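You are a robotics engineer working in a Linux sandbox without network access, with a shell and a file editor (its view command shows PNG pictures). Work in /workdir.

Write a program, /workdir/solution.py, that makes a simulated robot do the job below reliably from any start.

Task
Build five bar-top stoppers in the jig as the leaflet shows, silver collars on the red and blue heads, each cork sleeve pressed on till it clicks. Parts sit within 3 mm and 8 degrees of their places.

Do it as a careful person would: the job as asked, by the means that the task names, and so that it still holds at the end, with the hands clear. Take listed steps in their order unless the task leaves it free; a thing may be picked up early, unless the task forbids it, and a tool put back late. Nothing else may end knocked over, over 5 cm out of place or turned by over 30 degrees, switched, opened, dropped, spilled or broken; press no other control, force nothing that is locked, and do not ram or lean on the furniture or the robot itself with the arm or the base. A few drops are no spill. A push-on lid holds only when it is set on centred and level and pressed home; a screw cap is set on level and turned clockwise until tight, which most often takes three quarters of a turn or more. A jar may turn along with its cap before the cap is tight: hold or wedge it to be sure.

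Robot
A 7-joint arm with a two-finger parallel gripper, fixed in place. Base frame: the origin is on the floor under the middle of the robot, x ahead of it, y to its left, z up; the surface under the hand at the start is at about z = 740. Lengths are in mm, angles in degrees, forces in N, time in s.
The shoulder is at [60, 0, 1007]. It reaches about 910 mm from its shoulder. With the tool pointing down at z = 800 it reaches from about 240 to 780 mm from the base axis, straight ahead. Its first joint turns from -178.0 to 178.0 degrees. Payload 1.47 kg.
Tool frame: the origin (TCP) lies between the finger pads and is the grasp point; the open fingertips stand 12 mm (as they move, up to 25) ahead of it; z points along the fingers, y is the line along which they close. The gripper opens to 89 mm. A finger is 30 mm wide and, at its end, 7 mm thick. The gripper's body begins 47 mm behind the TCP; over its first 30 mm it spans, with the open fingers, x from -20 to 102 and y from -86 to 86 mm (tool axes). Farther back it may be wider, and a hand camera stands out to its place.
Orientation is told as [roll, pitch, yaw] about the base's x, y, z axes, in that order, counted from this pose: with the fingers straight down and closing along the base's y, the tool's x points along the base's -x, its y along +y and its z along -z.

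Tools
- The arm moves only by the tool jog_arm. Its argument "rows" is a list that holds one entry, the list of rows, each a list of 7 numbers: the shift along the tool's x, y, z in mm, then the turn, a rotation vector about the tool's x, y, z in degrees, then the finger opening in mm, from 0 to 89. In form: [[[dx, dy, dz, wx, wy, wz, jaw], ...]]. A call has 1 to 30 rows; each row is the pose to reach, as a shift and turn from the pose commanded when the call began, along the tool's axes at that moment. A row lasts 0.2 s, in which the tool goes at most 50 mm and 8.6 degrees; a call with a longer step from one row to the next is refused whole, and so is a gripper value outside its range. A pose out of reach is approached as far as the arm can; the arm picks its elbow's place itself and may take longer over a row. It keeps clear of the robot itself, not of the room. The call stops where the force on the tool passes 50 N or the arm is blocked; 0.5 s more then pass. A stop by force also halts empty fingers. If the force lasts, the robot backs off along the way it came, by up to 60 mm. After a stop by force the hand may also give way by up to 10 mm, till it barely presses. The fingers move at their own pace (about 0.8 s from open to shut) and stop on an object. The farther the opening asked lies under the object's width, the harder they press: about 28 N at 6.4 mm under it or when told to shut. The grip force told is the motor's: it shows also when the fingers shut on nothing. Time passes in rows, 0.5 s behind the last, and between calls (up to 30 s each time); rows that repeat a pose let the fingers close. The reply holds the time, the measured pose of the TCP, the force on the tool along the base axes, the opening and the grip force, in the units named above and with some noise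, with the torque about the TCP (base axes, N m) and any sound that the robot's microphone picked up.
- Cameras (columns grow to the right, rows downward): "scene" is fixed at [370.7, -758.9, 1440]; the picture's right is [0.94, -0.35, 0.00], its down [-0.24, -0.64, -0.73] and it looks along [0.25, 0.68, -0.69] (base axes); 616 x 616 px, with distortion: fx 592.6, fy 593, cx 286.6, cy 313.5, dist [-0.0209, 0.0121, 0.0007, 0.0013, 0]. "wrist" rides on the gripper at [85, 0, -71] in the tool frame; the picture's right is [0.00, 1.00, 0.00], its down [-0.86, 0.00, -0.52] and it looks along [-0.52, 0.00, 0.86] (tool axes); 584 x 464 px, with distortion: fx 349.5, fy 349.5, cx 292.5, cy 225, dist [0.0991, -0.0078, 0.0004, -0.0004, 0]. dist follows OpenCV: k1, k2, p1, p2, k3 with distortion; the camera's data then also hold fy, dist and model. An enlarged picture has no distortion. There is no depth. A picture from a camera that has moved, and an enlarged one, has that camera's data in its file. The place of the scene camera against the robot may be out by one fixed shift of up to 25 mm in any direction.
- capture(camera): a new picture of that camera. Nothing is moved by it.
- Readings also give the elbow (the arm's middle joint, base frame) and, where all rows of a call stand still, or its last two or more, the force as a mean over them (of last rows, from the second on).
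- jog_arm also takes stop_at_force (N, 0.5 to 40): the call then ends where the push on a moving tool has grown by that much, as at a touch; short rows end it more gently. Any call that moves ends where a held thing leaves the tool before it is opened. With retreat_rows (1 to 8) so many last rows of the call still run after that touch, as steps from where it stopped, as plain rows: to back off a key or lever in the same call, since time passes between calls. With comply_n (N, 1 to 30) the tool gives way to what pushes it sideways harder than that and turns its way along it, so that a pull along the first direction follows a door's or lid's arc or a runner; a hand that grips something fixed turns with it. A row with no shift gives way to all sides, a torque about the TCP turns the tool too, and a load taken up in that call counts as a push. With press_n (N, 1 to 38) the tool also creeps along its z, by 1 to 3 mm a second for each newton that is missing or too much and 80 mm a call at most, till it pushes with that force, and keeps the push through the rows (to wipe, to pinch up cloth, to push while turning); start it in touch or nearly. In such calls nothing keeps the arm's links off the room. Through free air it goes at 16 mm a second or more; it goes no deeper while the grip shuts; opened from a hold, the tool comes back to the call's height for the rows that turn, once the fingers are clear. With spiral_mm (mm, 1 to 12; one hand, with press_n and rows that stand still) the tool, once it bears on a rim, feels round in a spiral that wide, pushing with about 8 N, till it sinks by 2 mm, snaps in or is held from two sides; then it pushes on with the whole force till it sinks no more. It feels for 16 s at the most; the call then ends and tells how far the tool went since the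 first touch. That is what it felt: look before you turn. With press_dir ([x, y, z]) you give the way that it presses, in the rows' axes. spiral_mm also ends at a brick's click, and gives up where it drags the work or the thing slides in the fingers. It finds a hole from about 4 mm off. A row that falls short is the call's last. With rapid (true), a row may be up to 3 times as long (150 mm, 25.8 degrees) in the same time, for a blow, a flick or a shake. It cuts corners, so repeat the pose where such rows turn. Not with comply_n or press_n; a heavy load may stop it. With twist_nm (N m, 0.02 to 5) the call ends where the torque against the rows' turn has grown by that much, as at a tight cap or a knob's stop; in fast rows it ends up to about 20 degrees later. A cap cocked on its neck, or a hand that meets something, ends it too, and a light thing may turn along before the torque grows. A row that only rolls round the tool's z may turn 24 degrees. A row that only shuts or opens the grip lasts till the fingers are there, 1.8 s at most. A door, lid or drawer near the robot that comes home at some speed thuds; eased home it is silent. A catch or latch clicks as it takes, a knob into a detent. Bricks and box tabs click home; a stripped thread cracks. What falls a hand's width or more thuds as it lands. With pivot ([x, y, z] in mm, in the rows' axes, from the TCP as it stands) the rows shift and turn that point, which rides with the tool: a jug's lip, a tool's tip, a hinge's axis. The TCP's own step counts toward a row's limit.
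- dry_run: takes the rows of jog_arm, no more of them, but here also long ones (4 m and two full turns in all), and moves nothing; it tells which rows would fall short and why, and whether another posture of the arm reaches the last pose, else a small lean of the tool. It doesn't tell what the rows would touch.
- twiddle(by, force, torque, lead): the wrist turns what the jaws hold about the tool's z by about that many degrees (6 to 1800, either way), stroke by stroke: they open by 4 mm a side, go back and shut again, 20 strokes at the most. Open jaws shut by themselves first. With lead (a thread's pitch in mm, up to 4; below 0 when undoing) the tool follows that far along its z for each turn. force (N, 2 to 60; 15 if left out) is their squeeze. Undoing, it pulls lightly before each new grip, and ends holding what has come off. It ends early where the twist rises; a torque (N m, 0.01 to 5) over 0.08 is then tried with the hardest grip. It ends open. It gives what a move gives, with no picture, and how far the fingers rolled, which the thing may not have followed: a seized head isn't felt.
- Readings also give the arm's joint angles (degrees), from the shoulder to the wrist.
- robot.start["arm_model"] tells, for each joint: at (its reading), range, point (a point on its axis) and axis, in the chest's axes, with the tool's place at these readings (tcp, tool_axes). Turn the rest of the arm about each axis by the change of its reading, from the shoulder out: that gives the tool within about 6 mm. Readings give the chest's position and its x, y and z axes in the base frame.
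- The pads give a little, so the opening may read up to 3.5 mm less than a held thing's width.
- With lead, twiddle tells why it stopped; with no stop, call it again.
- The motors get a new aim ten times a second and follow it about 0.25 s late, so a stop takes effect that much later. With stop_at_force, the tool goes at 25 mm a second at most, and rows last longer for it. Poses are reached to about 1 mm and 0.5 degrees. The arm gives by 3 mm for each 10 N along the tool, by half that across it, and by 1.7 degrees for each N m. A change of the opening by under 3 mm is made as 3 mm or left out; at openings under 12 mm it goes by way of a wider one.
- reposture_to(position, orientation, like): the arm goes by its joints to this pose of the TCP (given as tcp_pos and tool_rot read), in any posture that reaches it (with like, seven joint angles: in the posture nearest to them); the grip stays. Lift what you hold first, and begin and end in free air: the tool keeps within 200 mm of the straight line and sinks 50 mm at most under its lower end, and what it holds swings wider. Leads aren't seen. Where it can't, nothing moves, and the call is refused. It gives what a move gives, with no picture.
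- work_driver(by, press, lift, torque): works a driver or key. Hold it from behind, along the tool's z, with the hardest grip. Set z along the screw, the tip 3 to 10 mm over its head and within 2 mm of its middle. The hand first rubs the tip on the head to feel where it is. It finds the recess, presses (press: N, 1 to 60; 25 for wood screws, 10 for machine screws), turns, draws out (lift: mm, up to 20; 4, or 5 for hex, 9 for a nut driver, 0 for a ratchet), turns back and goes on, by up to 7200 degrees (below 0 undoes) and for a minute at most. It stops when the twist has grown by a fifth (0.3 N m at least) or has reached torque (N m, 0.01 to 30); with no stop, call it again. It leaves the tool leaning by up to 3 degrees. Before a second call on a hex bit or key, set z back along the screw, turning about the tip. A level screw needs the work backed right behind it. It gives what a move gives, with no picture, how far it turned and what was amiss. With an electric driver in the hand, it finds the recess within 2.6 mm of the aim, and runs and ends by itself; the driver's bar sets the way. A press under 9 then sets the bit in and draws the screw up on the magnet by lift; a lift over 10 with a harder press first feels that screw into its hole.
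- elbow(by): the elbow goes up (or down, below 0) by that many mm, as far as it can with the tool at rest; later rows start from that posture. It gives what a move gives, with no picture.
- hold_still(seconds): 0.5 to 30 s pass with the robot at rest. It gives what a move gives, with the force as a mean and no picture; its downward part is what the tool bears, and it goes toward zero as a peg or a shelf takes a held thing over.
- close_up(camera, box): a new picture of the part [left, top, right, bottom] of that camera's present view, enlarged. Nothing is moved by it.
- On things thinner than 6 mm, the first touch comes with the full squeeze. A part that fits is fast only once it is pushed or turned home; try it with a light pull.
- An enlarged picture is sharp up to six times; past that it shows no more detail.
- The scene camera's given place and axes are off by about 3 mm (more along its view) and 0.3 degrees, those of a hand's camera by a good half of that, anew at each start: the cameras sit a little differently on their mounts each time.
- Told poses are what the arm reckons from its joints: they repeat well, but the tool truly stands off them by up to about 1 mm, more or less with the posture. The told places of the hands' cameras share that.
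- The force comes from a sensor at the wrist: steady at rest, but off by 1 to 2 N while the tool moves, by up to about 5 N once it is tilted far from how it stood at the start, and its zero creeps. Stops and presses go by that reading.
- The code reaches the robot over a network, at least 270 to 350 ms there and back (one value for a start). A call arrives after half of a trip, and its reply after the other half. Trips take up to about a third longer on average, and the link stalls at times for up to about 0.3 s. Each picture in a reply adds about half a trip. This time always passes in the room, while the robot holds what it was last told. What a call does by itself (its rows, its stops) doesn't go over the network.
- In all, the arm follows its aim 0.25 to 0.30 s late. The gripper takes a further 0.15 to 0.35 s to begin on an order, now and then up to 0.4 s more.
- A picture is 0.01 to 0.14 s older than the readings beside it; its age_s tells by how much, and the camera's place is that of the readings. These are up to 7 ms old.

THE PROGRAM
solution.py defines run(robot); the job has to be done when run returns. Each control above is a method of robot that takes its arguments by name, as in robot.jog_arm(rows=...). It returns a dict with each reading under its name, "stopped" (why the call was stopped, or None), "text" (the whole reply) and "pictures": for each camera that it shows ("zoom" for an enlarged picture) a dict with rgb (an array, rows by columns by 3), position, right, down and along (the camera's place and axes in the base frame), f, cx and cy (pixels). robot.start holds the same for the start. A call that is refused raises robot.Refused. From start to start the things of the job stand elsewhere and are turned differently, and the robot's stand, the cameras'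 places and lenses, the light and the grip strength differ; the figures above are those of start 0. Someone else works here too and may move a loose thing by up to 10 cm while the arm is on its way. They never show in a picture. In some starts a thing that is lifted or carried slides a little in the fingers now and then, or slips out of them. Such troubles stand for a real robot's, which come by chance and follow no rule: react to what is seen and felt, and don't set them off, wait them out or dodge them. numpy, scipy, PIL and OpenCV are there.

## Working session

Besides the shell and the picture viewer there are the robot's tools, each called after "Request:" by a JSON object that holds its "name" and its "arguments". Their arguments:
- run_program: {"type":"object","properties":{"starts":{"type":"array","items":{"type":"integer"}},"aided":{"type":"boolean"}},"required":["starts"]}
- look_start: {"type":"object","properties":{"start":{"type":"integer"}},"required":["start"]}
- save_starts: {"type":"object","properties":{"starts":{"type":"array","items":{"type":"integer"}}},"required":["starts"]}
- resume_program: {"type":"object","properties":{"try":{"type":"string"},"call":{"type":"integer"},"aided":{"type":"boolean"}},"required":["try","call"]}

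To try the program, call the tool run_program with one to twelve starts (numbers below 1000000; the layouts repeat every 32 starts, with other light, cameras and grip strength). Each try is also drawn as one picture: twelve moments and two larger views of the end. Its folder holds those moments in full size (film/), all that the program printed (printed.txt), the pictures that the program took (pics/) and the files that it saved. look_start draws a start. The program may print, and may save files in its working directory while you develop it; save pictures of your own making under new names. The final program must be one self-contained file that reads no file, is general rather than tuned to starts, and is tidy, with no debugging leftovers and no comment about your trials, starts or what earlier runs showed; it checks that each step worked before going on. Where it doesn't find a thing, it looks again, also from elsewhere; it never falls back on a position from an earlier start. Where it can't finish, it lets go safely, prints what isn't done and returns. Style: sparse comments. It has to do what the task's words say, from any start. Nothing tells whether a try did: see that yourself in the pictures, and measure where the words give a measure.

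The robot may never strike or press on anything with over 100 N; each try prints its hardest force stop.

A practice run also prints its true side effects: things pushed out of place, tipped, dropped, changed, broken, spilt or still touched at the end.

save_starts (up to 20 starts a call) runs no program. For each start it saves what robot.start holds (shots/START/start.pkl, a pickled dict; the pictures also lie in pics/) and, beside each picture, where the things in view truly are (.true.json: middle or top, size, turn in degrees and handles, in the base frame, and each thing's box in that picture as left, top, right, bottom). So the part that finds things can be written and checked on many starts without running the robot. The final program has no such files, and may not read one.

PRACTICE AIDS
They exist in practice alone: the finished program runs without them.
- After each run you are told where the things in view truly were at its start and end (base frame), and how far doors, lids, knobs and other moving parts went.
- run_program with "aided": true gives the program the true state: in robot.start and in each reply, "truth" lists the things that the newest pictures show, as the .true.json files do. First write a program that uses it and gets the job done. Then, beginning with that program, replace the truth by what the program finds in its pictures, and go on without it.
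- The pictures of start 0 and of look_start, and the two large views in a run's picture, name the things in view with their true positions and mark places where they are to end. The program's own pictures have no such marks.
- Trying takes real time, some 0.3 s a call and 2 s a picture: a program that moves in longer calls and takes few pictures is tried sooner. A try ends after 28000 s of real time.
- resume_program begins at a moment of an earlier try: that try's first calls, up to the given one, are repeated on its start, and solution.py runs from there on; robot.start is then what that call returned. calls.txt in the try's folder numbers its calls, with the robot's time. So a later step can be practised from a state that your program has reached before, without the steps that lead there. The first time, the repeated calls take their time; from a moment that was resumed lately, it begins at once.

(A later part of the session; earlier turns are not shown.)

```bash
cd /workdir && md5sum solution.py && wc -l solution.py && ls runs | tail -20
```

```text
d43114a1736bc5a3b61ed92d8cbc5e8d  solution.py
1517 solution.py
022_start26
022_start27
022_start28
022_start29
022_start30
022_start31
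024_start29
025_start29
025_start49
025_start55
025_start57
025_start61
025_start93
026_start131
026_start132
026_start140
026_start143
026_start150
026_start157
026_start158
```

Request:
{"name": "run_program", "arguments": {"starts": [145,146,147,151,153,133,137]}}

```text
start 145: the program ran to its end; ended at 981 s after 391 calls; force stops 0; side effects: none; picture: runs/027_start145/film.png
truly, at the start (base frame, mm): stopper head middle [553.0, 405.0, 766.0], turned -81.0 degrees; stopper collar middle [661.0, 78.0, 744.0], turned 39.0 degrees; stopper head middle [496.0, 301.0, 766.0], turned -81.0 degrees; stopper collar middle [478.0, 59.0, 744.0], turned -114.0 degrees; stopper head middle [477.0, 424.0, 766.0], turned -81.0 degrees; stopper collar middle [798.0, 268.0, 744.0], turned 54.0 degrees; stopper head middle [563.0, 342.0, 766.0], turned -81.0 degrees; stopper collar middle [655.0, -144.0, 744.0], turned 140.0 degrees; stopper head middle [487.0, 363.0, 766.0], turned -81.0 degrees; stopper collar middle [681.0, 14.0, 744.0], turned 5.0 degrees; cork sleeve middle [574.0, -275.0, 756.0], turned -111.0 degrees; cork sleeve middle [551.0, -333.0, 756.0], turned -111.0 degrees; cork sleeve middle [529.0, -391.0, 756.0], turned -111.0 degrees; cork sleeve middle [630.0, -329.0, 756.0], turned -111.0 degrees; cork sleeve middle [607.0, -389.0, 756.0], turned -111.0 degrees; head tray middle [522.0, 368.0, 747.0], turned -81.0 degrees
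truly, at the end (base frame, mm): stopper head middle [585.0, 136.0, 776.0], turned -105.0 degrees; stopper collar middle [585.0, 20.0, 776.0], turned 83.0 degrees; stopper head middle [585.0, 78.0, 776.0], turned -101.0 degrees; stopper collar middle [585.0, 78.0, 776.0], turned -78.0 degrees; stopper head middle [585.0, 20.0, 776.0], turned -113.0 degrees; stopper collar middle [585.0, 136.0, 776.0], turned 48.0 degrees; stopper head middle [585.0, -38.0, 776.0], turned -109.0 degrees; stopper collar middle [585.0, -38.0, 776.0], turned -156.0 degrees; stopper head middle [585.0, -96.0, 776.0], turned -120.0 degrees; stopper collar middle [585.0, -96.0, 776.0], turned 75.0 degrees; cork sleeve middle [585.0, -96.0, 793.0], turned -142.0 degrees; cork sleeve middle [585.0, 20.0, 793.0], turned -146.0 degrees; cork sleeve middle [585.0, 136.0, 793.0], turned -121.0 degrees; cork sleeve middle [585.0, -38.0, 793.0], turned -150.0 degrees; cork sleeve middle [585.0, 78.0, 793.0], turned -123.0 degrees; leaflet middle [876.0, -15.0, 873.0], turned -90.0 degrees
All five stoppers are built, and each sleeve clicked.

start 146: the program ran to its end; ended at 1089 s after 421 calls; force stops 0; side effects: none; picture: runs/027_start146/film.png
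truly, at the start (base frame, mm): stopper head middle [600.0, 408.0, 766.0], turned -107.0 degrees; stopper collar middle [517.0, 2.0, 744.0], turned 60.0 degrees; stopper head middle [503.0, 340.0, 766.0], turned -107.0 degrees; stopper collar middle [734.0, 202.0, 744.0], turned 121.0 degrees; stopper head middle [540.0, 458.0, 766.0], turned -107.0 degrees; stopper collar middle [648.0, -94.0, 744.0], turned -70.0 degrees; stopper head middle [581.0, 347.0, 766.0], turned -107.0 degrees; stopper collar middle [726.0, -112.0, 744.0], turned -147.0 degrees; stopper head middle [521.0, 399.0, 766.0], turned -107.0 degrees; stopper collar middle [684.0, -1.0, 744.0], turned 41.0 degrees; cork sleeve middle [562.0, -270.0, 756.0], turned -83.0 degrees; cork sleeve middle [570.0, -332.0, 756.0], turned -83.0 degrees; cork sleeve middle [578.0, -393.0, 756.0], turned -83.0 degrees; cork sleeve middle [638.0, -291.0, 756.0], turned -83.0 degrees; cork sleeve middle [645.0, -355.0, 756.0], turned -83.0 degrees; head tray middle [556.0, 388.0, 747.0], turned -107.0 degrees
truly, at the end (base frame, mm): stopper head middle [585.0, 136.0, 776.0], turned -132.0 degrees; stopper collar middle [585.0, 20.0, 776.0], turned 69.0 degrees; stopper head middle [585.0, 78.0, 776.0], turned -130.0 degrees; stopper collar middle [585.0, 78.0, 776.0], turned 158.0 degrees; stopper head middle [585.0, 20.0, 776.0], turned -140.0 degrees; stopper collar middle [585.0, -96.0, 776.0], turned -30.0 degrees; stopper head middle [585.0, -38.0, 776.0], turned -148.0 degrees; stopper collar middle [585.0, -38.0, 776.0], turned -86.0 degrees; stopper head middle [585.0, -96.0, 776.0], turned -140.0 degrees; stopper collar middle [585.0, 136.0, 776.0], turned 115.0 degrees; cork sleeve middle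 [585.0, -96.0, 793.0], turned -95.0 degrees; cork sleeve middle [585.0, 20.0, 793.0], turned -90.0 degrees; cork sleeve middle [585.0, 136.0, 793.0], turned -107.0 degrees; cork sleeve middle [585.0, -38.0, 793.0], turned -86.0 degrees; cork sleeve middle [585.0, 78.0, 793.0], turned -31.0 degrees; leaflet middle [869.0, 20.0, 873.0], turned -90.0 degrees
All five stoppers are built, and each sleeve clicked.

start 147: the program ran to its end; ended at 986 s after 401 calls; force stops 0; side effects: none; picture: runs/027_start147/film.png
truly, at the start (base frame, mm): stopper head middle [695.0, 209.0, 766.0], turned -120.0 degrees; stopper collar middle [769.0, -410.0, 744.0], turned -99.0 degrees; stopper head middle [585.0, 163.0, 766.0], turned -120.0 degrees; stopper collar middle [543.0, -122.0, 744.0], turned 165.0 degrees; stopper head middle [647.0, 270.0, 766.0], turned -120.0 degrees; stopper collar middle [550.0, -34.0, 744.0], turned 85.0 degrees; stopper head middle [663.0, 153.0, 766.0], turned -120.0 degrees; stopper collar middle [749.0, -173.0, 744.0], turned -122.0 degrees; stopper head middle [616.0, 217.0, 766.0], turned -120.0 degrees; stopper collar middle [564.0, -202.0, 744.0], turned -179.0 degrees; cork sleeve middle [467.0, -460.0, 756.0], turned -52.0 degrees; cork sleeve middle [505.0, -509.0, 756.0], turned -52.0 degrees; cork sleeve middle [543.0, -557.0, 756.0], turned -52.0 degrees; cork sleeve middle [542.0, -439.0, 756.0], turned -52.0 degrees; cork sleeve middle [582.0, -490.0, 756.0], turned -52.0 degrees; head tray middle [647.0, 199.0, 747.0], turned -120.0 degrees
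truly, at the end (base frame, mm): stopper head middle [635.0, -14.0, 776.0], turned -140.0 degrees; stopper collar middle [635.0, -246.0, 776.0], turned -74.0 degrees; stopper head middle [635.0, -72.0, 776.0], turned -140.0 degrees; stopper collar middle [635.0, -72.0, 776.0], turned 146.0 degrees; stopper head middle [635.0, -130.0, 776.0], turned -149.0 degrees; stopper collar middle [635.0, -14.0, 776.0], turned 118.0 degrees; stopper head middle [635.0, -188.0, 776.0], turned -126.0 degrees; stopper collar middle [635.0, -188.0, 776.0], turned -138.0 degrees; stopper head middle [635.0, -246.0, 776.0], turned -141.0 degrees; stopper collar middle [635.0, -130.0, 776.0], turned 165.0 degrees; cork sleeve middle [635.0, -130.0, 793.0], turned -65.0 degrees; cork sleeve middle [635.0, -188.0, 793.0], turned -74.0 degrees; cork sleeve middle [635.0, -246.0, 793.0], turned -56.0 degrees; cork sleeve middle [635.0, -14.0, 793.0], turned -62.0 degrees; cork sleeve middle [635.0, -72.0, 793.0], turned -39.0 degrees; leaflet middle [896.0, -143.0, 873.0], turned -92.0 degrees
All five stoppers are built, and each sleeve clicked.

start 151: the program ran to its end; ended at 999 s after 409 calls; force stops 0; side effects: none; picture: runs/027_start151/film.png
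truly, at the start (base frame, mm): stopper head middle [740.0, 276.0, 766.0], turned -92.0 degrees; stopper collar middle [775.0, 45.0, 744.0], turned 78.0 degrees; stopper head middle [664.0, 185.0, 766.0], turned -92.0 degrees; stopper collar middle [607.0, -44.0, 744.0], turned -70.0 degrees; stopper head middle [670.0, 309.0, 766.0], turned -92.0 degrees; stopper collar middle [456.0, 177.0, 744.0], turned -56.0 degrees; stopper head middle [738.0, 212.0, 766.0], turned -92.0 degrees; stopper collar middle [561.0, 42.0, 744.0], turned 151.0 degrees; stopper head middle [667.0, 247.0, 766.0], turned -92.0 degrees; stopper collar middle [775.0, 92.0, 744.0], turned 101.0 degrees; cork sleeve middle [553.0, -333.0, 756.0], turned -77.0 degrees; cork sleeve middle [567.0, -393.0, 756.0], turned -77.0 degrees; cork sleeve middle [580.0, -454.0, 756.0], turned -77.0 degrees; cork sleeve middle [630.0, -346.0, 756.0], turned -77.0 degrees; cork sleeve middle [644.0, -409.0, 756.0], turned -77.0 degrees; sleeve tray middle [602.0, -385.0, 747.0], turned -77.0 degrees
truly, at the end (base frame, mm): stopper head middle [685.0, 36.0, 776.0], turned -117.0 degrees; stopper collar middle [685.0, -197.0, 776.0], turned 22.0 degrees; stopper head middle [685.0, -22.0, 776.0], turned -103.0 degrees; stopper collar middle [685.0, -138.0, 776.0], turned -1.0 degrees; stopper head middle [685.0, -80.0, 776.0], turned -111.0 degrees; stopper collar middle [685.0, 36.0, 776.0], turned -43.0 degrees; stopper head middle [685.0, -138.0, 776.0], turned -108.0 degrees; stopper collar middle [685.0, -21.0, 776.0], turned 96.0 degrees; stopper head middle [685.0, -196.0, 776.0], turned -107.0 degrees; stopper collar middle [685.0, -80.0, 776.0], turned 86.0 degrees; cork sleeve middle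 [685.0, -138.0, 793.0], turned -83.0 degrees; cork sleeve middle [685.0, -22.0, 793.0], turned -76.0 degrees; cork sleeve middle [685.0, 36.0, 793.0], turned -96.0 degrees; cork sleeve middle [685.0, -196.0, 793.0], turned -86.0 degrees; cork sleeve middle [685.0, -80.0, 793.0], turned -74.0 degrees; leaflet middle [937.0, -121.0, 873.0], turned -91.0 degrees
All five stoppers are built, and each sleeve clicked.

start 153: the program ran to its end; ended at 937 s after 385 calls; force stops 0; side effects: none; picture: runs/027_start153/film.png
truly, at the start (base frame, mm): stopper head middle [597.0, 410.0, 766.0], turned -65.0 degrees; stopper collar middle [700.0, 20.0, 744.0], turned 25.0 degrees; stopper head middle [572.0, 295.0, 766.0], turned -65.0 degrees; stopper collar middle [707.0, 105.0, 744.0], turned -29.0 degrees; stopper head middle [519.0, 407.0, 766.0], turned -65.0 degrees; stopper collar middle [643.0, 119.0, 744.0], turned -1.0 degrees; stopper head middle [624.0, 352.0, 766.0], turned -65.0 degrees; stopper collar middle [688.0, 197.0, 744.0], turned 31.0 degrees; stopper head middle [546.0, 351.0, 766.0], turned -65.0 degrees; stopper collar middle [770.0, 311.0, 744.0], turned 136.0 degrees; cork sleeve middle [553.0, -229.0, 756.0], turned -91.0 degrees; cork sleeve middle [552.0, -291.0, 756.0], turned -91.0 degrees; cork sleeve middle [551.0, -353.0, 756.0], turned -91.0 degrees; cork sleeve middle [624.0, -260.0, 756.0], turned -91.0 degrees; cork sleeve middle [624.0, -324.0, 756.0], turned -91.0 degrees; head tray middle [578.0, 366.0, 747.0], turned -65.0 degrees
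truly, at the end (base frame, mm): stopper head middle [585.0, 136.0, 776.0], turned -102.0 degrees; stopper collar middle [585.0, -96.0, 776.0], turned 72.0 degrees; stopper head middle [585.0, 78.0, 776.0], turned -69.0 degrees; stopper collar middle [585.0, -38.0, 776.0], turned -128.0 degrees; stopper head middle [585.0, 20.0, 776.0], turned -110.0 degrees; stopper collar middle [585.0, 20.0, 776.0], turned 25.0 degrees; stopper head middle [585.0, -38.0, 776.0], turned -83.0 degrees; stopper collar middle [585.0, 78.0, 776.0], turned 62.0 degrees; stopper head middle [585.0, -96.0, 776.0], turned -101.0 degrees; stopper collar middle [585.0, 136.0, 776.0], turned 160.0 degrees; cork sleeve middle [585.0, -96.0, 793.0], turned -85.0 degrees; cork sleeve middle [585.0, 20.0, 793.0], turned -119.0 degrees; cork sleeve middle [585.0, 136.0, 793.0], turned -92.0 degrees; cork sleeve middle [585.0, -38.0, 793.0], turned -85.0 degrees; cork sleeve middle [585.0, 78.0, 793.0], turned -91.0 degrees; leaflet middle [849.0, -3.0, 873.0], turned -90.0 degrees
All five stoppers are built, and each sleeve clicked.

start 133: the program ran to its end; ended at 850 s after 382 calls; force stops 0; side effects: none; picture: runs/027_start133/film.png
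truly, at the start (base frame, mm): stopper head middle [530.0, 509.0, 766.0], turned -66.0 degrees; stopper collar middle [453.0, 185.0, 744.0], turned -167.0 degrees; stopper head middle [502.0, 394.0, 766.0], turned -66.0 degrees; stopper collar middle [773.0, -155.0, 744.0], turned 58.0 degrees; stopper head middle [452.0, 508.0, 766.0], turned -66.0 degrees; stopper collar middle [740.0, 349.0, 744.0], turned -156.0 degrees; stopper head middle [556.0, 451.0, 766.0], turned -66.0 degrees; stopper collar middle [666.0, 489.0, 744.0], turned 134.0 degrees; stopper head middle [477.0, 451.0, 766.0], turned -66.0 degrees; stopper collar middle [478.0, 79.0, 744.0], turned 110.0 degrees; cork sleeve middle [432.0, -145.0, 756.0], turned -60.0 degrees; cork sleeve middle [463.0, -198.0, 756.0], turned -60.0 degrees; cork sleeve middle [493.0, -252.0, 756.0], turned -60.0 degrees; cork sleeve middle [509.0, -135.0, 756.0], turned -60.0 degrees; cork sleeve middle [541.0, -190.0, 756.0], turned -60.0 degrees; head tray middle [510.0, 466.0, 747.0], turned -66.0 degrees
truly, at the end (base frame, mm): stopper head middle [585.0, 236.0, 776.0], turned -114.0 degrees; stopper collar middle [585.0, 236.0, 776.0], turned -141.0 degrees; stopper head middle [585.0, 178.0, 776.0], turned -108.0 degrees; stopper collar middle [585.0, 62.0, 776.0], turned 60.0 degrees; stopper head middle [585.0, 120.0, 776.0], turned -109.0 degrees; stopper collar middle [585.0, 4.0, 776.0], turned -153.0 degrees; stopper head middle [585.0, 62.0, 776.0], turned -108.0 degrees; stopper collar middle [585.0, 178.0, 776.0], turned 54.0 degrees; stopper head middle [585.0, 4.0, 776.0], turned -111.0 degrees; stopper collar middle [585.0, 120.0, 776.0], turned 162.0 degrees; cork sleeve middle [585.0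, 178.0, 793.0], turned -83.0 degrees; cork sleeve middle [585.0, 62.0, 793.0], turned -82.0 degrees; cork sleeve middle [585.0, 4.0, 793.0], turned -70.0 degrees; cork sleeve middle [585.0, 236.0, 793.0], turned -64.0 degrees; cork sleeve middle [585.0, 120.0, 793.0], turned -19.0 degrees; leaflet middle [878.0, 154.0, 873.0], turned -89.0 degrees
All five stoppers are built, and each sleeve clicked.

start 137: the program ran to its end; ended at 914 s after 392 calls; force stops 0; side effects: none; picture: runs/027_start137/film.png
truly, at the start (base frame, mm): stopper head middle [603.0, 292.0, 766.0], turned -102.0 degrees; stopper collar middle [485.0, -42.0, 744.0], turned 59.0 degrees; stopper head middle [513.0, 215.0, 766.0], turned -102.0 degrees; stopper collar middle [735.0, -338.0, 744.0], turned 75.0 degrees; stopper head middle [539.0, 337.0, 766.0], turned -102.0 degrees; stopper collar middle [744.0, 174.0, 744.0], turned -10.0 degrees; stopper head middle [590.0, 230.0, 766.0], turned -102.0 degrees; stopper collar middle [768.0, -130.0, 744.0], turned 23.0 degrees; stopper head middle [526.0, 276.0, 766.0], turned -102.0 degrees; stopper collar middle [743.0, -228.0, 744.0], turned -151.0 degrees; cork sleeve middle [560.0, -351.0, 756.0], turned -110.0 degrees; cork sleeve middle [539.0, -409.0, 756.0], turned -110.0 degrees; cork sleeve middle [518.0, -467.0, 756.0], turned -110.0 degrees; cork sleeve middle [618.0, -403.0, 756.0], turned -110.0 degrees; cork sleeve middle [596.0, -464.0, 756.0], turned -110.0 degrees; leaflet middle [929.0, -108.0, 873.0], turned -91.0 degrees
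truly, at the end (base frame, mm): stopper head middle [635.0, 36.0, 776.0], turned -126.0 degrees; stopper collar middle [635.0, 35.0, 776.0], turned 102.0 degrees; stopper head middle [635.0, -22.0, 776.0], turned -120.0 degrees; stopper collar middle [635.0, -137.0, 776.0], turned 94.0 degrees; stopper head middle [635.0, -80.0, 776.0], turned -139.0 degrees; stopper collar middle [635.0, -196.0, 776.0], turned 15.0 degrees; stopper head middle [635.0, -138.0, 776.0], turned -131.0 degrees; stopper collar middle [635.0, -22.0, 776.0], turned 50.0 degrees; stopper head middle [635.0, -196.0, 776.0], turned -129.0 degrees; stopper collar middle [636.0, -80.0, 776.0], turned -94.0 degrees; cork sleeve middle [635.0, 36.0, 793.0], turned -127.0 degrees; cork sleeve middle [635.0, -80.0, 793.0], turned -118.0 degrees; cork sleeve middle [635.0, -196.0, 793.0], turned -126.0 degrees; cork sleeve middle [635.0, -22.0, 793.0], turned -113.0 degrees; cork sleeve middle [635.0, -138.0, 793.0], turned -119.0 degrees; leaflet middle [929.0, -108.0, 873.0], turned -91.0 degrees
All five stoppers are built, and each sleeve clicked.
```

```bash
cd /workdir && cat mont.py && for r in runs/026_start157 runs/027_start145; do ls $r; ls $r/pics | tail -24; ls $r/film; done; for r in runs/026_* runs/027_*; do echo "== $r"; cat $r/printed.txt; done
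```

```text
import sys, cv2, numpy as np
def mont(files, out, cols, w=None):
    ims=[cv2.imread(f) if isinstance(f,str) else f for f in files]
    if w: ims=[cv2.resize(i,(w,int(i.shape[0]*w/i.shape[1])),interpolation=cv2.INTER_AREA if w<i.shape[1] else cv2.INTER_CUBIC) for i in ims]
    H=max(i.shape[0] for i in ims); W=max(i.shape[1] for i in ims)
    rows=(len(ims)+cols-1)//cols
    o=np.zeros((rows*H,cols*W,3),np.uint8)
    for k,i in enumerate(ims):
        r,c=divmod(k,cols); o[r*H:r*H+i.shape[0],c*W:c*W+i.shape[1]]=i
    cv2.imwrite(out,o)
if __name__=='__main__':
    mont(sys.argv[4:],sys.argv[1],int(sys.argv[2]),int(sys.argv[3]) or None)
calls.txt
film
film.png
pics
printed.txt
solution.py
381_zoom.json
381_zoom.png
384_wrist.json
384_wrist.png
387_zoom.json
387_zoom.png
391_zoom.json
391_zoom.png
394_zoom.json
394_zoom.png
407_zoom.json
407_zoom.png
419_zoom.json
419_zoom.png
421_zoom.json
421_zoom.png
423_zoom.json
423_zoom.png
425_zoom.json
425_zoom.png
427_zoom.json
427_zoom.png
429_zoom.json
429_zoom.png
00_0s.png
01_29s.png
02_80s.png
03_106s.png
04_155s.png
05_199s.png
06_290s.png
07_370s.png
08_518s.png
09_642s.png
10_846s.png
11_911s.png
calls.txt
film
film.png
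pics
printed.txt
solution.py
388_zoom.json
388_zoom.png
390_wrist.json
390_wrist.png
393_zoom.json
393_zoom.png
397_zoom.json
397_zoom.png
401_zoom.json
401_zoom.png
413_zoom.json
413_zoom.png
427_zoom.json
427_zoom.png
429_zoom.json
429_zoom.png
431_zoom.json
431_zoom.png
433_zoom.json
433_zoom.png
435_zoom.json
435_zoom.png
437_zoom.json
437_zoom.png
00_0s.png
01_29s.png
02_89s.png
03_114s.png
04_154s.png
05_195s.png
06_298s.png
07_386s.png
08_493s.png
09_616s.png
10_852s.png
11_981s.png
== runs/026_start131
All five stoppers are built, and each sleeve clicked.
== runs/026_start132
All five stoppers are built, and each sleeve clicked.
== runs/026_start140
All five stoppers are built, and each sleeve clicked.
== runs/026_start143
All five stoppers are built, and each sleeve clicked.
== runs/026_start150
All five stoppers are built, and each sleeve clicked.
== runs/026_start157
All five stoppers are built, and each sleeve clicked.
== runs/026_start158
All five stoppers are built, and each sleeve clicked.
== runs/027_start133
All five stoppers are built, and each sleeve clicked.
== runs/027_start137
All five stoppers are built, and each sleeve clicked.
== runs/027_start145
All five stoppers are built, and each sleeve clicked.
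== runs/027_start146
All five stoppers are built, and each sleeve clicked.
== runs/027_start147
All five stoppers are built, and each sleeve clicked.
== runs/027_start151
All five stoppers are built, and each sleeve clicked.
== runs/027_start153
All five stoppers are built, and each sleeve clicked.
```

View /workdir/runs/026_start132/film.png

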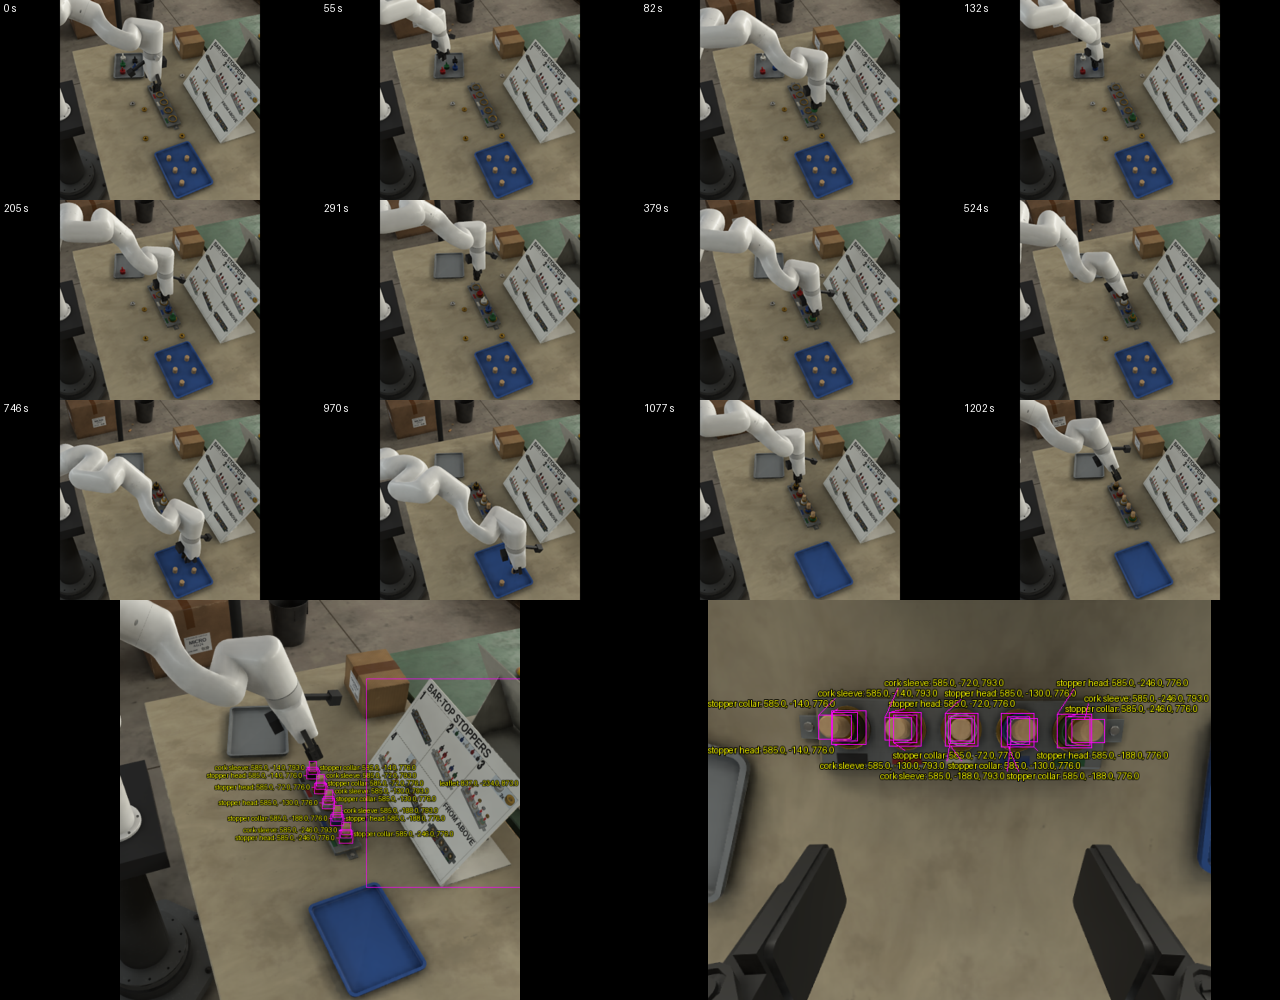

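```bash
cd /workdir && for n in 026 027; do f=""; for r in runs/${n}_*; do echo $r; f="$f $(ls $r/pics/*_zoom.png | tail -5 | tr '\n' ' ')"; done; python3 mont.py /tmp/final_$n.png 5 220 $f; done; head -30 runs/026_start132/calls.txt | cut -c1-200; for r in runs/026_* runs/027_*; do echo "$r $(grep -ci 'thud' $r/calls.txt) $(grep -ci 'click' $r/calls.txt) $(wc -l < $r/calls.txt)"; done
```

```text
runs/026_start131
runs/026_start132
runs/026_start140
runs/026_start143
runs/026_start150
runs/026_start157
runs/026_start158
runs/027_start133
runs/027_start137
runs/027_start145
runs/027_start146
runs/027_start147
runs/027_start151
runs/027_start153
1 4.0 s reposture_to
2 4.3 s capture
3 6.8 s reposture_to
4 7.3 s capture
5 9.2 s reposture_to
6 9.6 s capture
7 11.3 s reposture_to
8 11.7 s capture
9 14.2 s reposture_to
10 14.6 s capture
11 22.5 s jog_arm
12 23.0 s capture
13 26.9 s jog_arm
14 27.3 s capture
15 31.2 s jog_arm
16 31.5 s capture
17 35.3 s jog_arm
18 35.7 s capture
19 49.6 s jog_arm
20 49.9 s capture
21 52.8 s jog_arm
22 54.9 s jog_arm
23 55.2 s close_up
24 57.0 s jog_arm
25 59.1 s jog_arm
26 59.4 s capture
27 62.2 s jog_arm
28 62.5 s capture
29 65.4 s jog_arm
30 67.5 s jog_arm
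runs/026_start131 0 0 374
runs/026_start132 0 0 470
runs/026_start140 0 0 390
runs/026_start143 0 0 379
runs/026_start150 0 0 390
runs/026_start157 0 0 381
runs/026_start158 0 0 377
runs/027_start133 0 0 382
runs/027_start137 0 0 392
runs/027_start145 0 0 391
runs/027_start146 0 0 421
runs/027_start147 0 0 401
runs/027_start151 0 0 409
runs/027_start153 0 0 385
```

View /tmp/final_026.png

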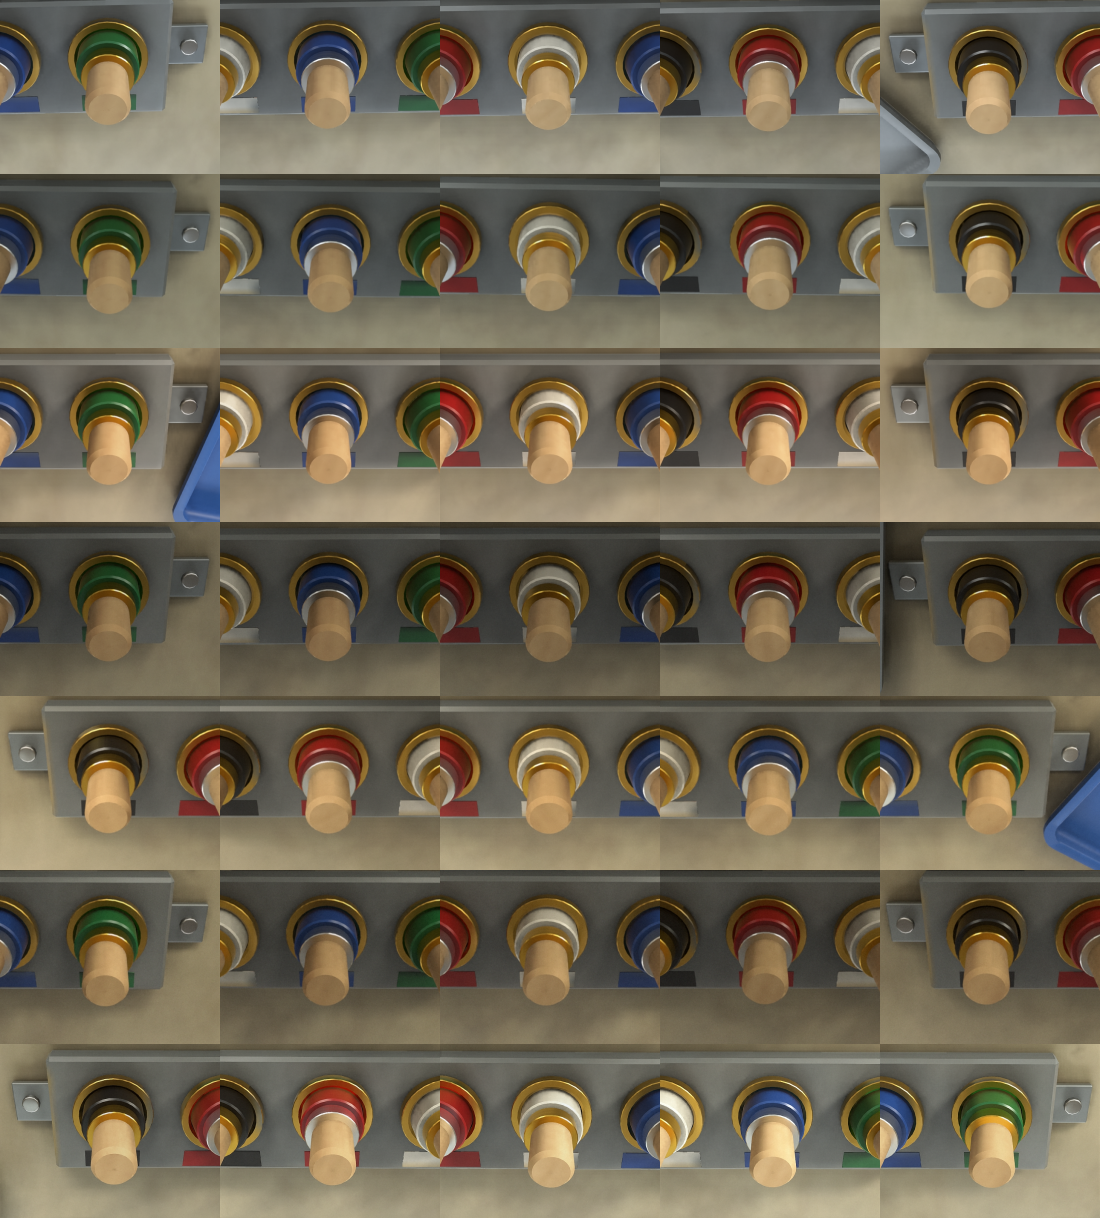

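View /tmp/final_027.png

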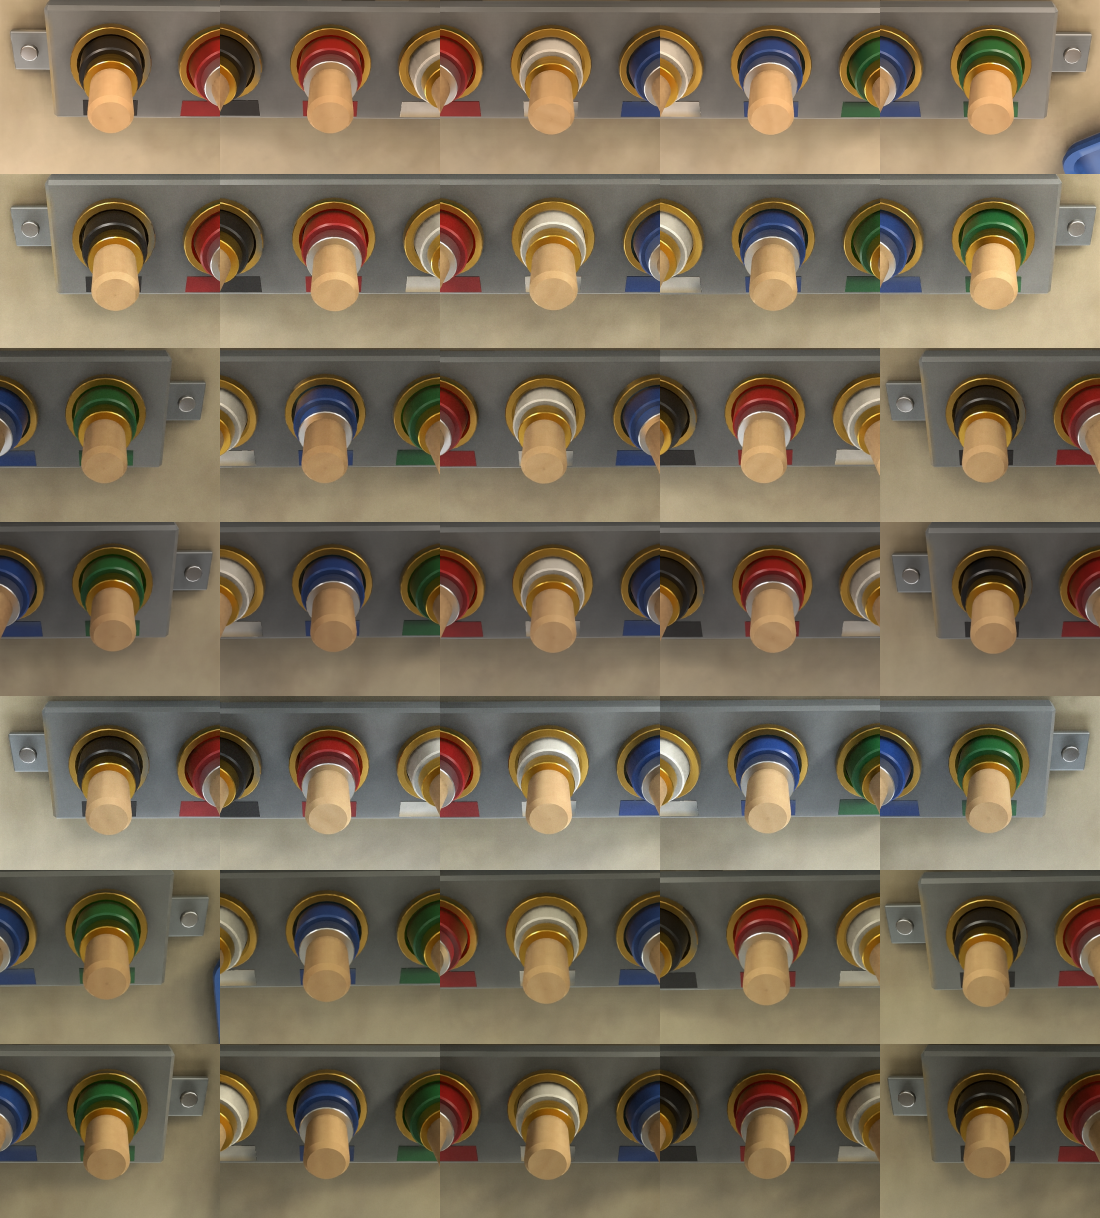

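```bash
cd /workdir && for r in runs/026_start132 runs/027_start146 runs/026_start131; do echo == $r; awk '{printf "%s:%s ", $1, substr($4,1,3)} END{print ""}' $r/calls.txt | sed -E 's/[0-9]+:jog/j/g; s/[0-9]+:cap/C/g; s/[0-9]+:clo/Z/g; s/ //g' | fold -w 200; done; grep -n "#" solution.py | head -60; grep -nE "open\(|pickle|truth|imwrite|import |print\(" solution.py
```

```text
== runs/026_start132
1:repC3:repC5:repC7:repC9:repCjCjCjCjCjCjjZjjCjCjjZjjjZjjZjjjjjjjZjCjjZjjjZjjZjjjjjjZjCjjZjjjZjjZjjjjjjjZjCjjZjjjZjjZjjjjjjjZjCjjZjjjZjjZjjjjjjjZjCjjZjjjZjjZjjjjjZjjjjjZjjjjjZjCjjZjjjZjjZjjjjjjZjjjjjj
ZjCjjZjjjZjjZjjjjjZjjjjjZjjjjjjZjjCjZjjZjZjjZjjjZjjjZjjjjjZjjjjjjZjCjjZjjjZjjZjjjjjjZjCjjZjjjZjjZjjjjjjjjjjZjCjjZjjjZjjZjjjjjjZjjjjjjZjjjjjjjjjjZjjjjjjjjjjjjZjCjjZjjjZjjZjjjjjjjjjjZjjjjjjjjjjjjZjCjjZj
jjZjjZjjjjjjjjjjZjjjjjjjjjjjjZjCjjZjjjZjjZjjjjjjZjjjjjjZjjjjjjjjjjZjjjjjjjjjjZjZjZjZjZjZj470:rep
== runs/027_start146
1:repC3:repC5:repC7:repC9:repCjCjCjCjCjCjjZjjjZjjZjjjjjZjCjCjjZjjjZjjZjjjjjjZjCjjZjjjZjjZjjjjjjZjCjjZjjjZjjZjjjjjjjZjCjjZjjjZjjZjjjjjjZjCjjZjjjZjjZjjjjjjjZjjCjjZjjjZjjjZjjjjjjZjCjjZjjjZjjZjjjjjZjjCjjZ
jjjZjjjZjjjjjZjjCjjZjjjZjjjZjjjjjjjZjCjjZjjjZjjZjjjjjjjjjjjZjjjjjjjjjjZjCjjZjjjZjjZjjjjjjjjjjZjjjjjjjjjjZjCjjZjjjZjjZjjjjjjjjjjjZjjjjjjjjjjjjZjCjjZjjjZjjZjjjjjjZjjjjjjZjjjjjjjjjjZjjjjjjjjjjjjZjCjjZjjj
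ZjjZjjjjjjjjjjjZjjjjjjjjjjjjZjZjZjZjZjZj421:rep
== runs/026_start131
1:repC3:repC5:repC7:repC9:repCjCjCjCjCjCjjZjjjZjjZjjjjjZjCjCjjZjjjZjjZjjjjjjjZjCjjZjjjZjjZjjjjjZjCjjZjjjZjjZjjjjjZjCjjZjjjZjjZjjjjjjjZjCjjZjjjZjjZjjjjjZjCjjZjjjZjjZjjjjjZjjCjjZjjjZjjjZjjjjjZjCjjZjjjZj
jZjjjjjZjCjjZjjjZjjZjjjjjjjZjCjjZjjjZjjZjjjjjjjjjjjZjjjjjjjjjjZjCjjZjjjZjjZjjjjjjjjjjZjCjjZjjjZjjZjjjjjjjjjjjZjjjjjjjjjjZjCjjZjjjZjjZjjjjjjjjjjjZjjjjjjjjjjjjZjCjjZjjjZjjZjjjjjjjjjjjZjZjZjZjZjZj374:rep
321:            # A collar's side mirrors the bench; the rims of its near face show better than its outline.
602:# Heights above the nest's floor: where each part comes to rest, and where it first meets its seat.
605:# How far above its seat a part may stop and still count as entered.
607:# How far off the nest's middle a seated part may seem to be.
610:# Height of the grip on a standing part and how far below that the fingers may reach.
612:# Where along a lying part it may be gripped, the best place first.
614:# How far a part may lean when it is set down and still come to stand.
616:# Arcs to look down from: bearings either side of the jig, and the distance from the shoulder.
618:# Nothing farther from the shoulder can be taken.
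771:        # Until the leaflet is found, it counts as a wall without ends.
1027:    # Moving about
1089:    # Finding things
1224:    # Handling
1334:                    # A part that lies with its top toward the robot can't be swung up.
1410:                    self.press_home(idle, 15)  # Any harder, and it would slide in the fingers.
1434:    # The job
2:from collections import Counter
3:from contextlib import suppress
4:from dataclasses import dataclass, replace
5:from functools import cached_property
6:from itertools import product
8:import cv2
9:import numpy as np
10:from scipy.optimize import least_squares, linear_sum_assignment
11:from scipy.spatial.transform import Rotation
1476:                print(f'The {step} of the {nest.colour} stopper slipped out of the fingers.')
1480:                print(f'The {step} of the {nest.colour} stopper: {trouble}.')
1511:        print(f'Stopped: {trouble}.')
1515:        print('Not done:', '; '.join(left) or 'all five stoppers')
1517:        print('All five stoppers are built, and each sleeve clicked.')
```

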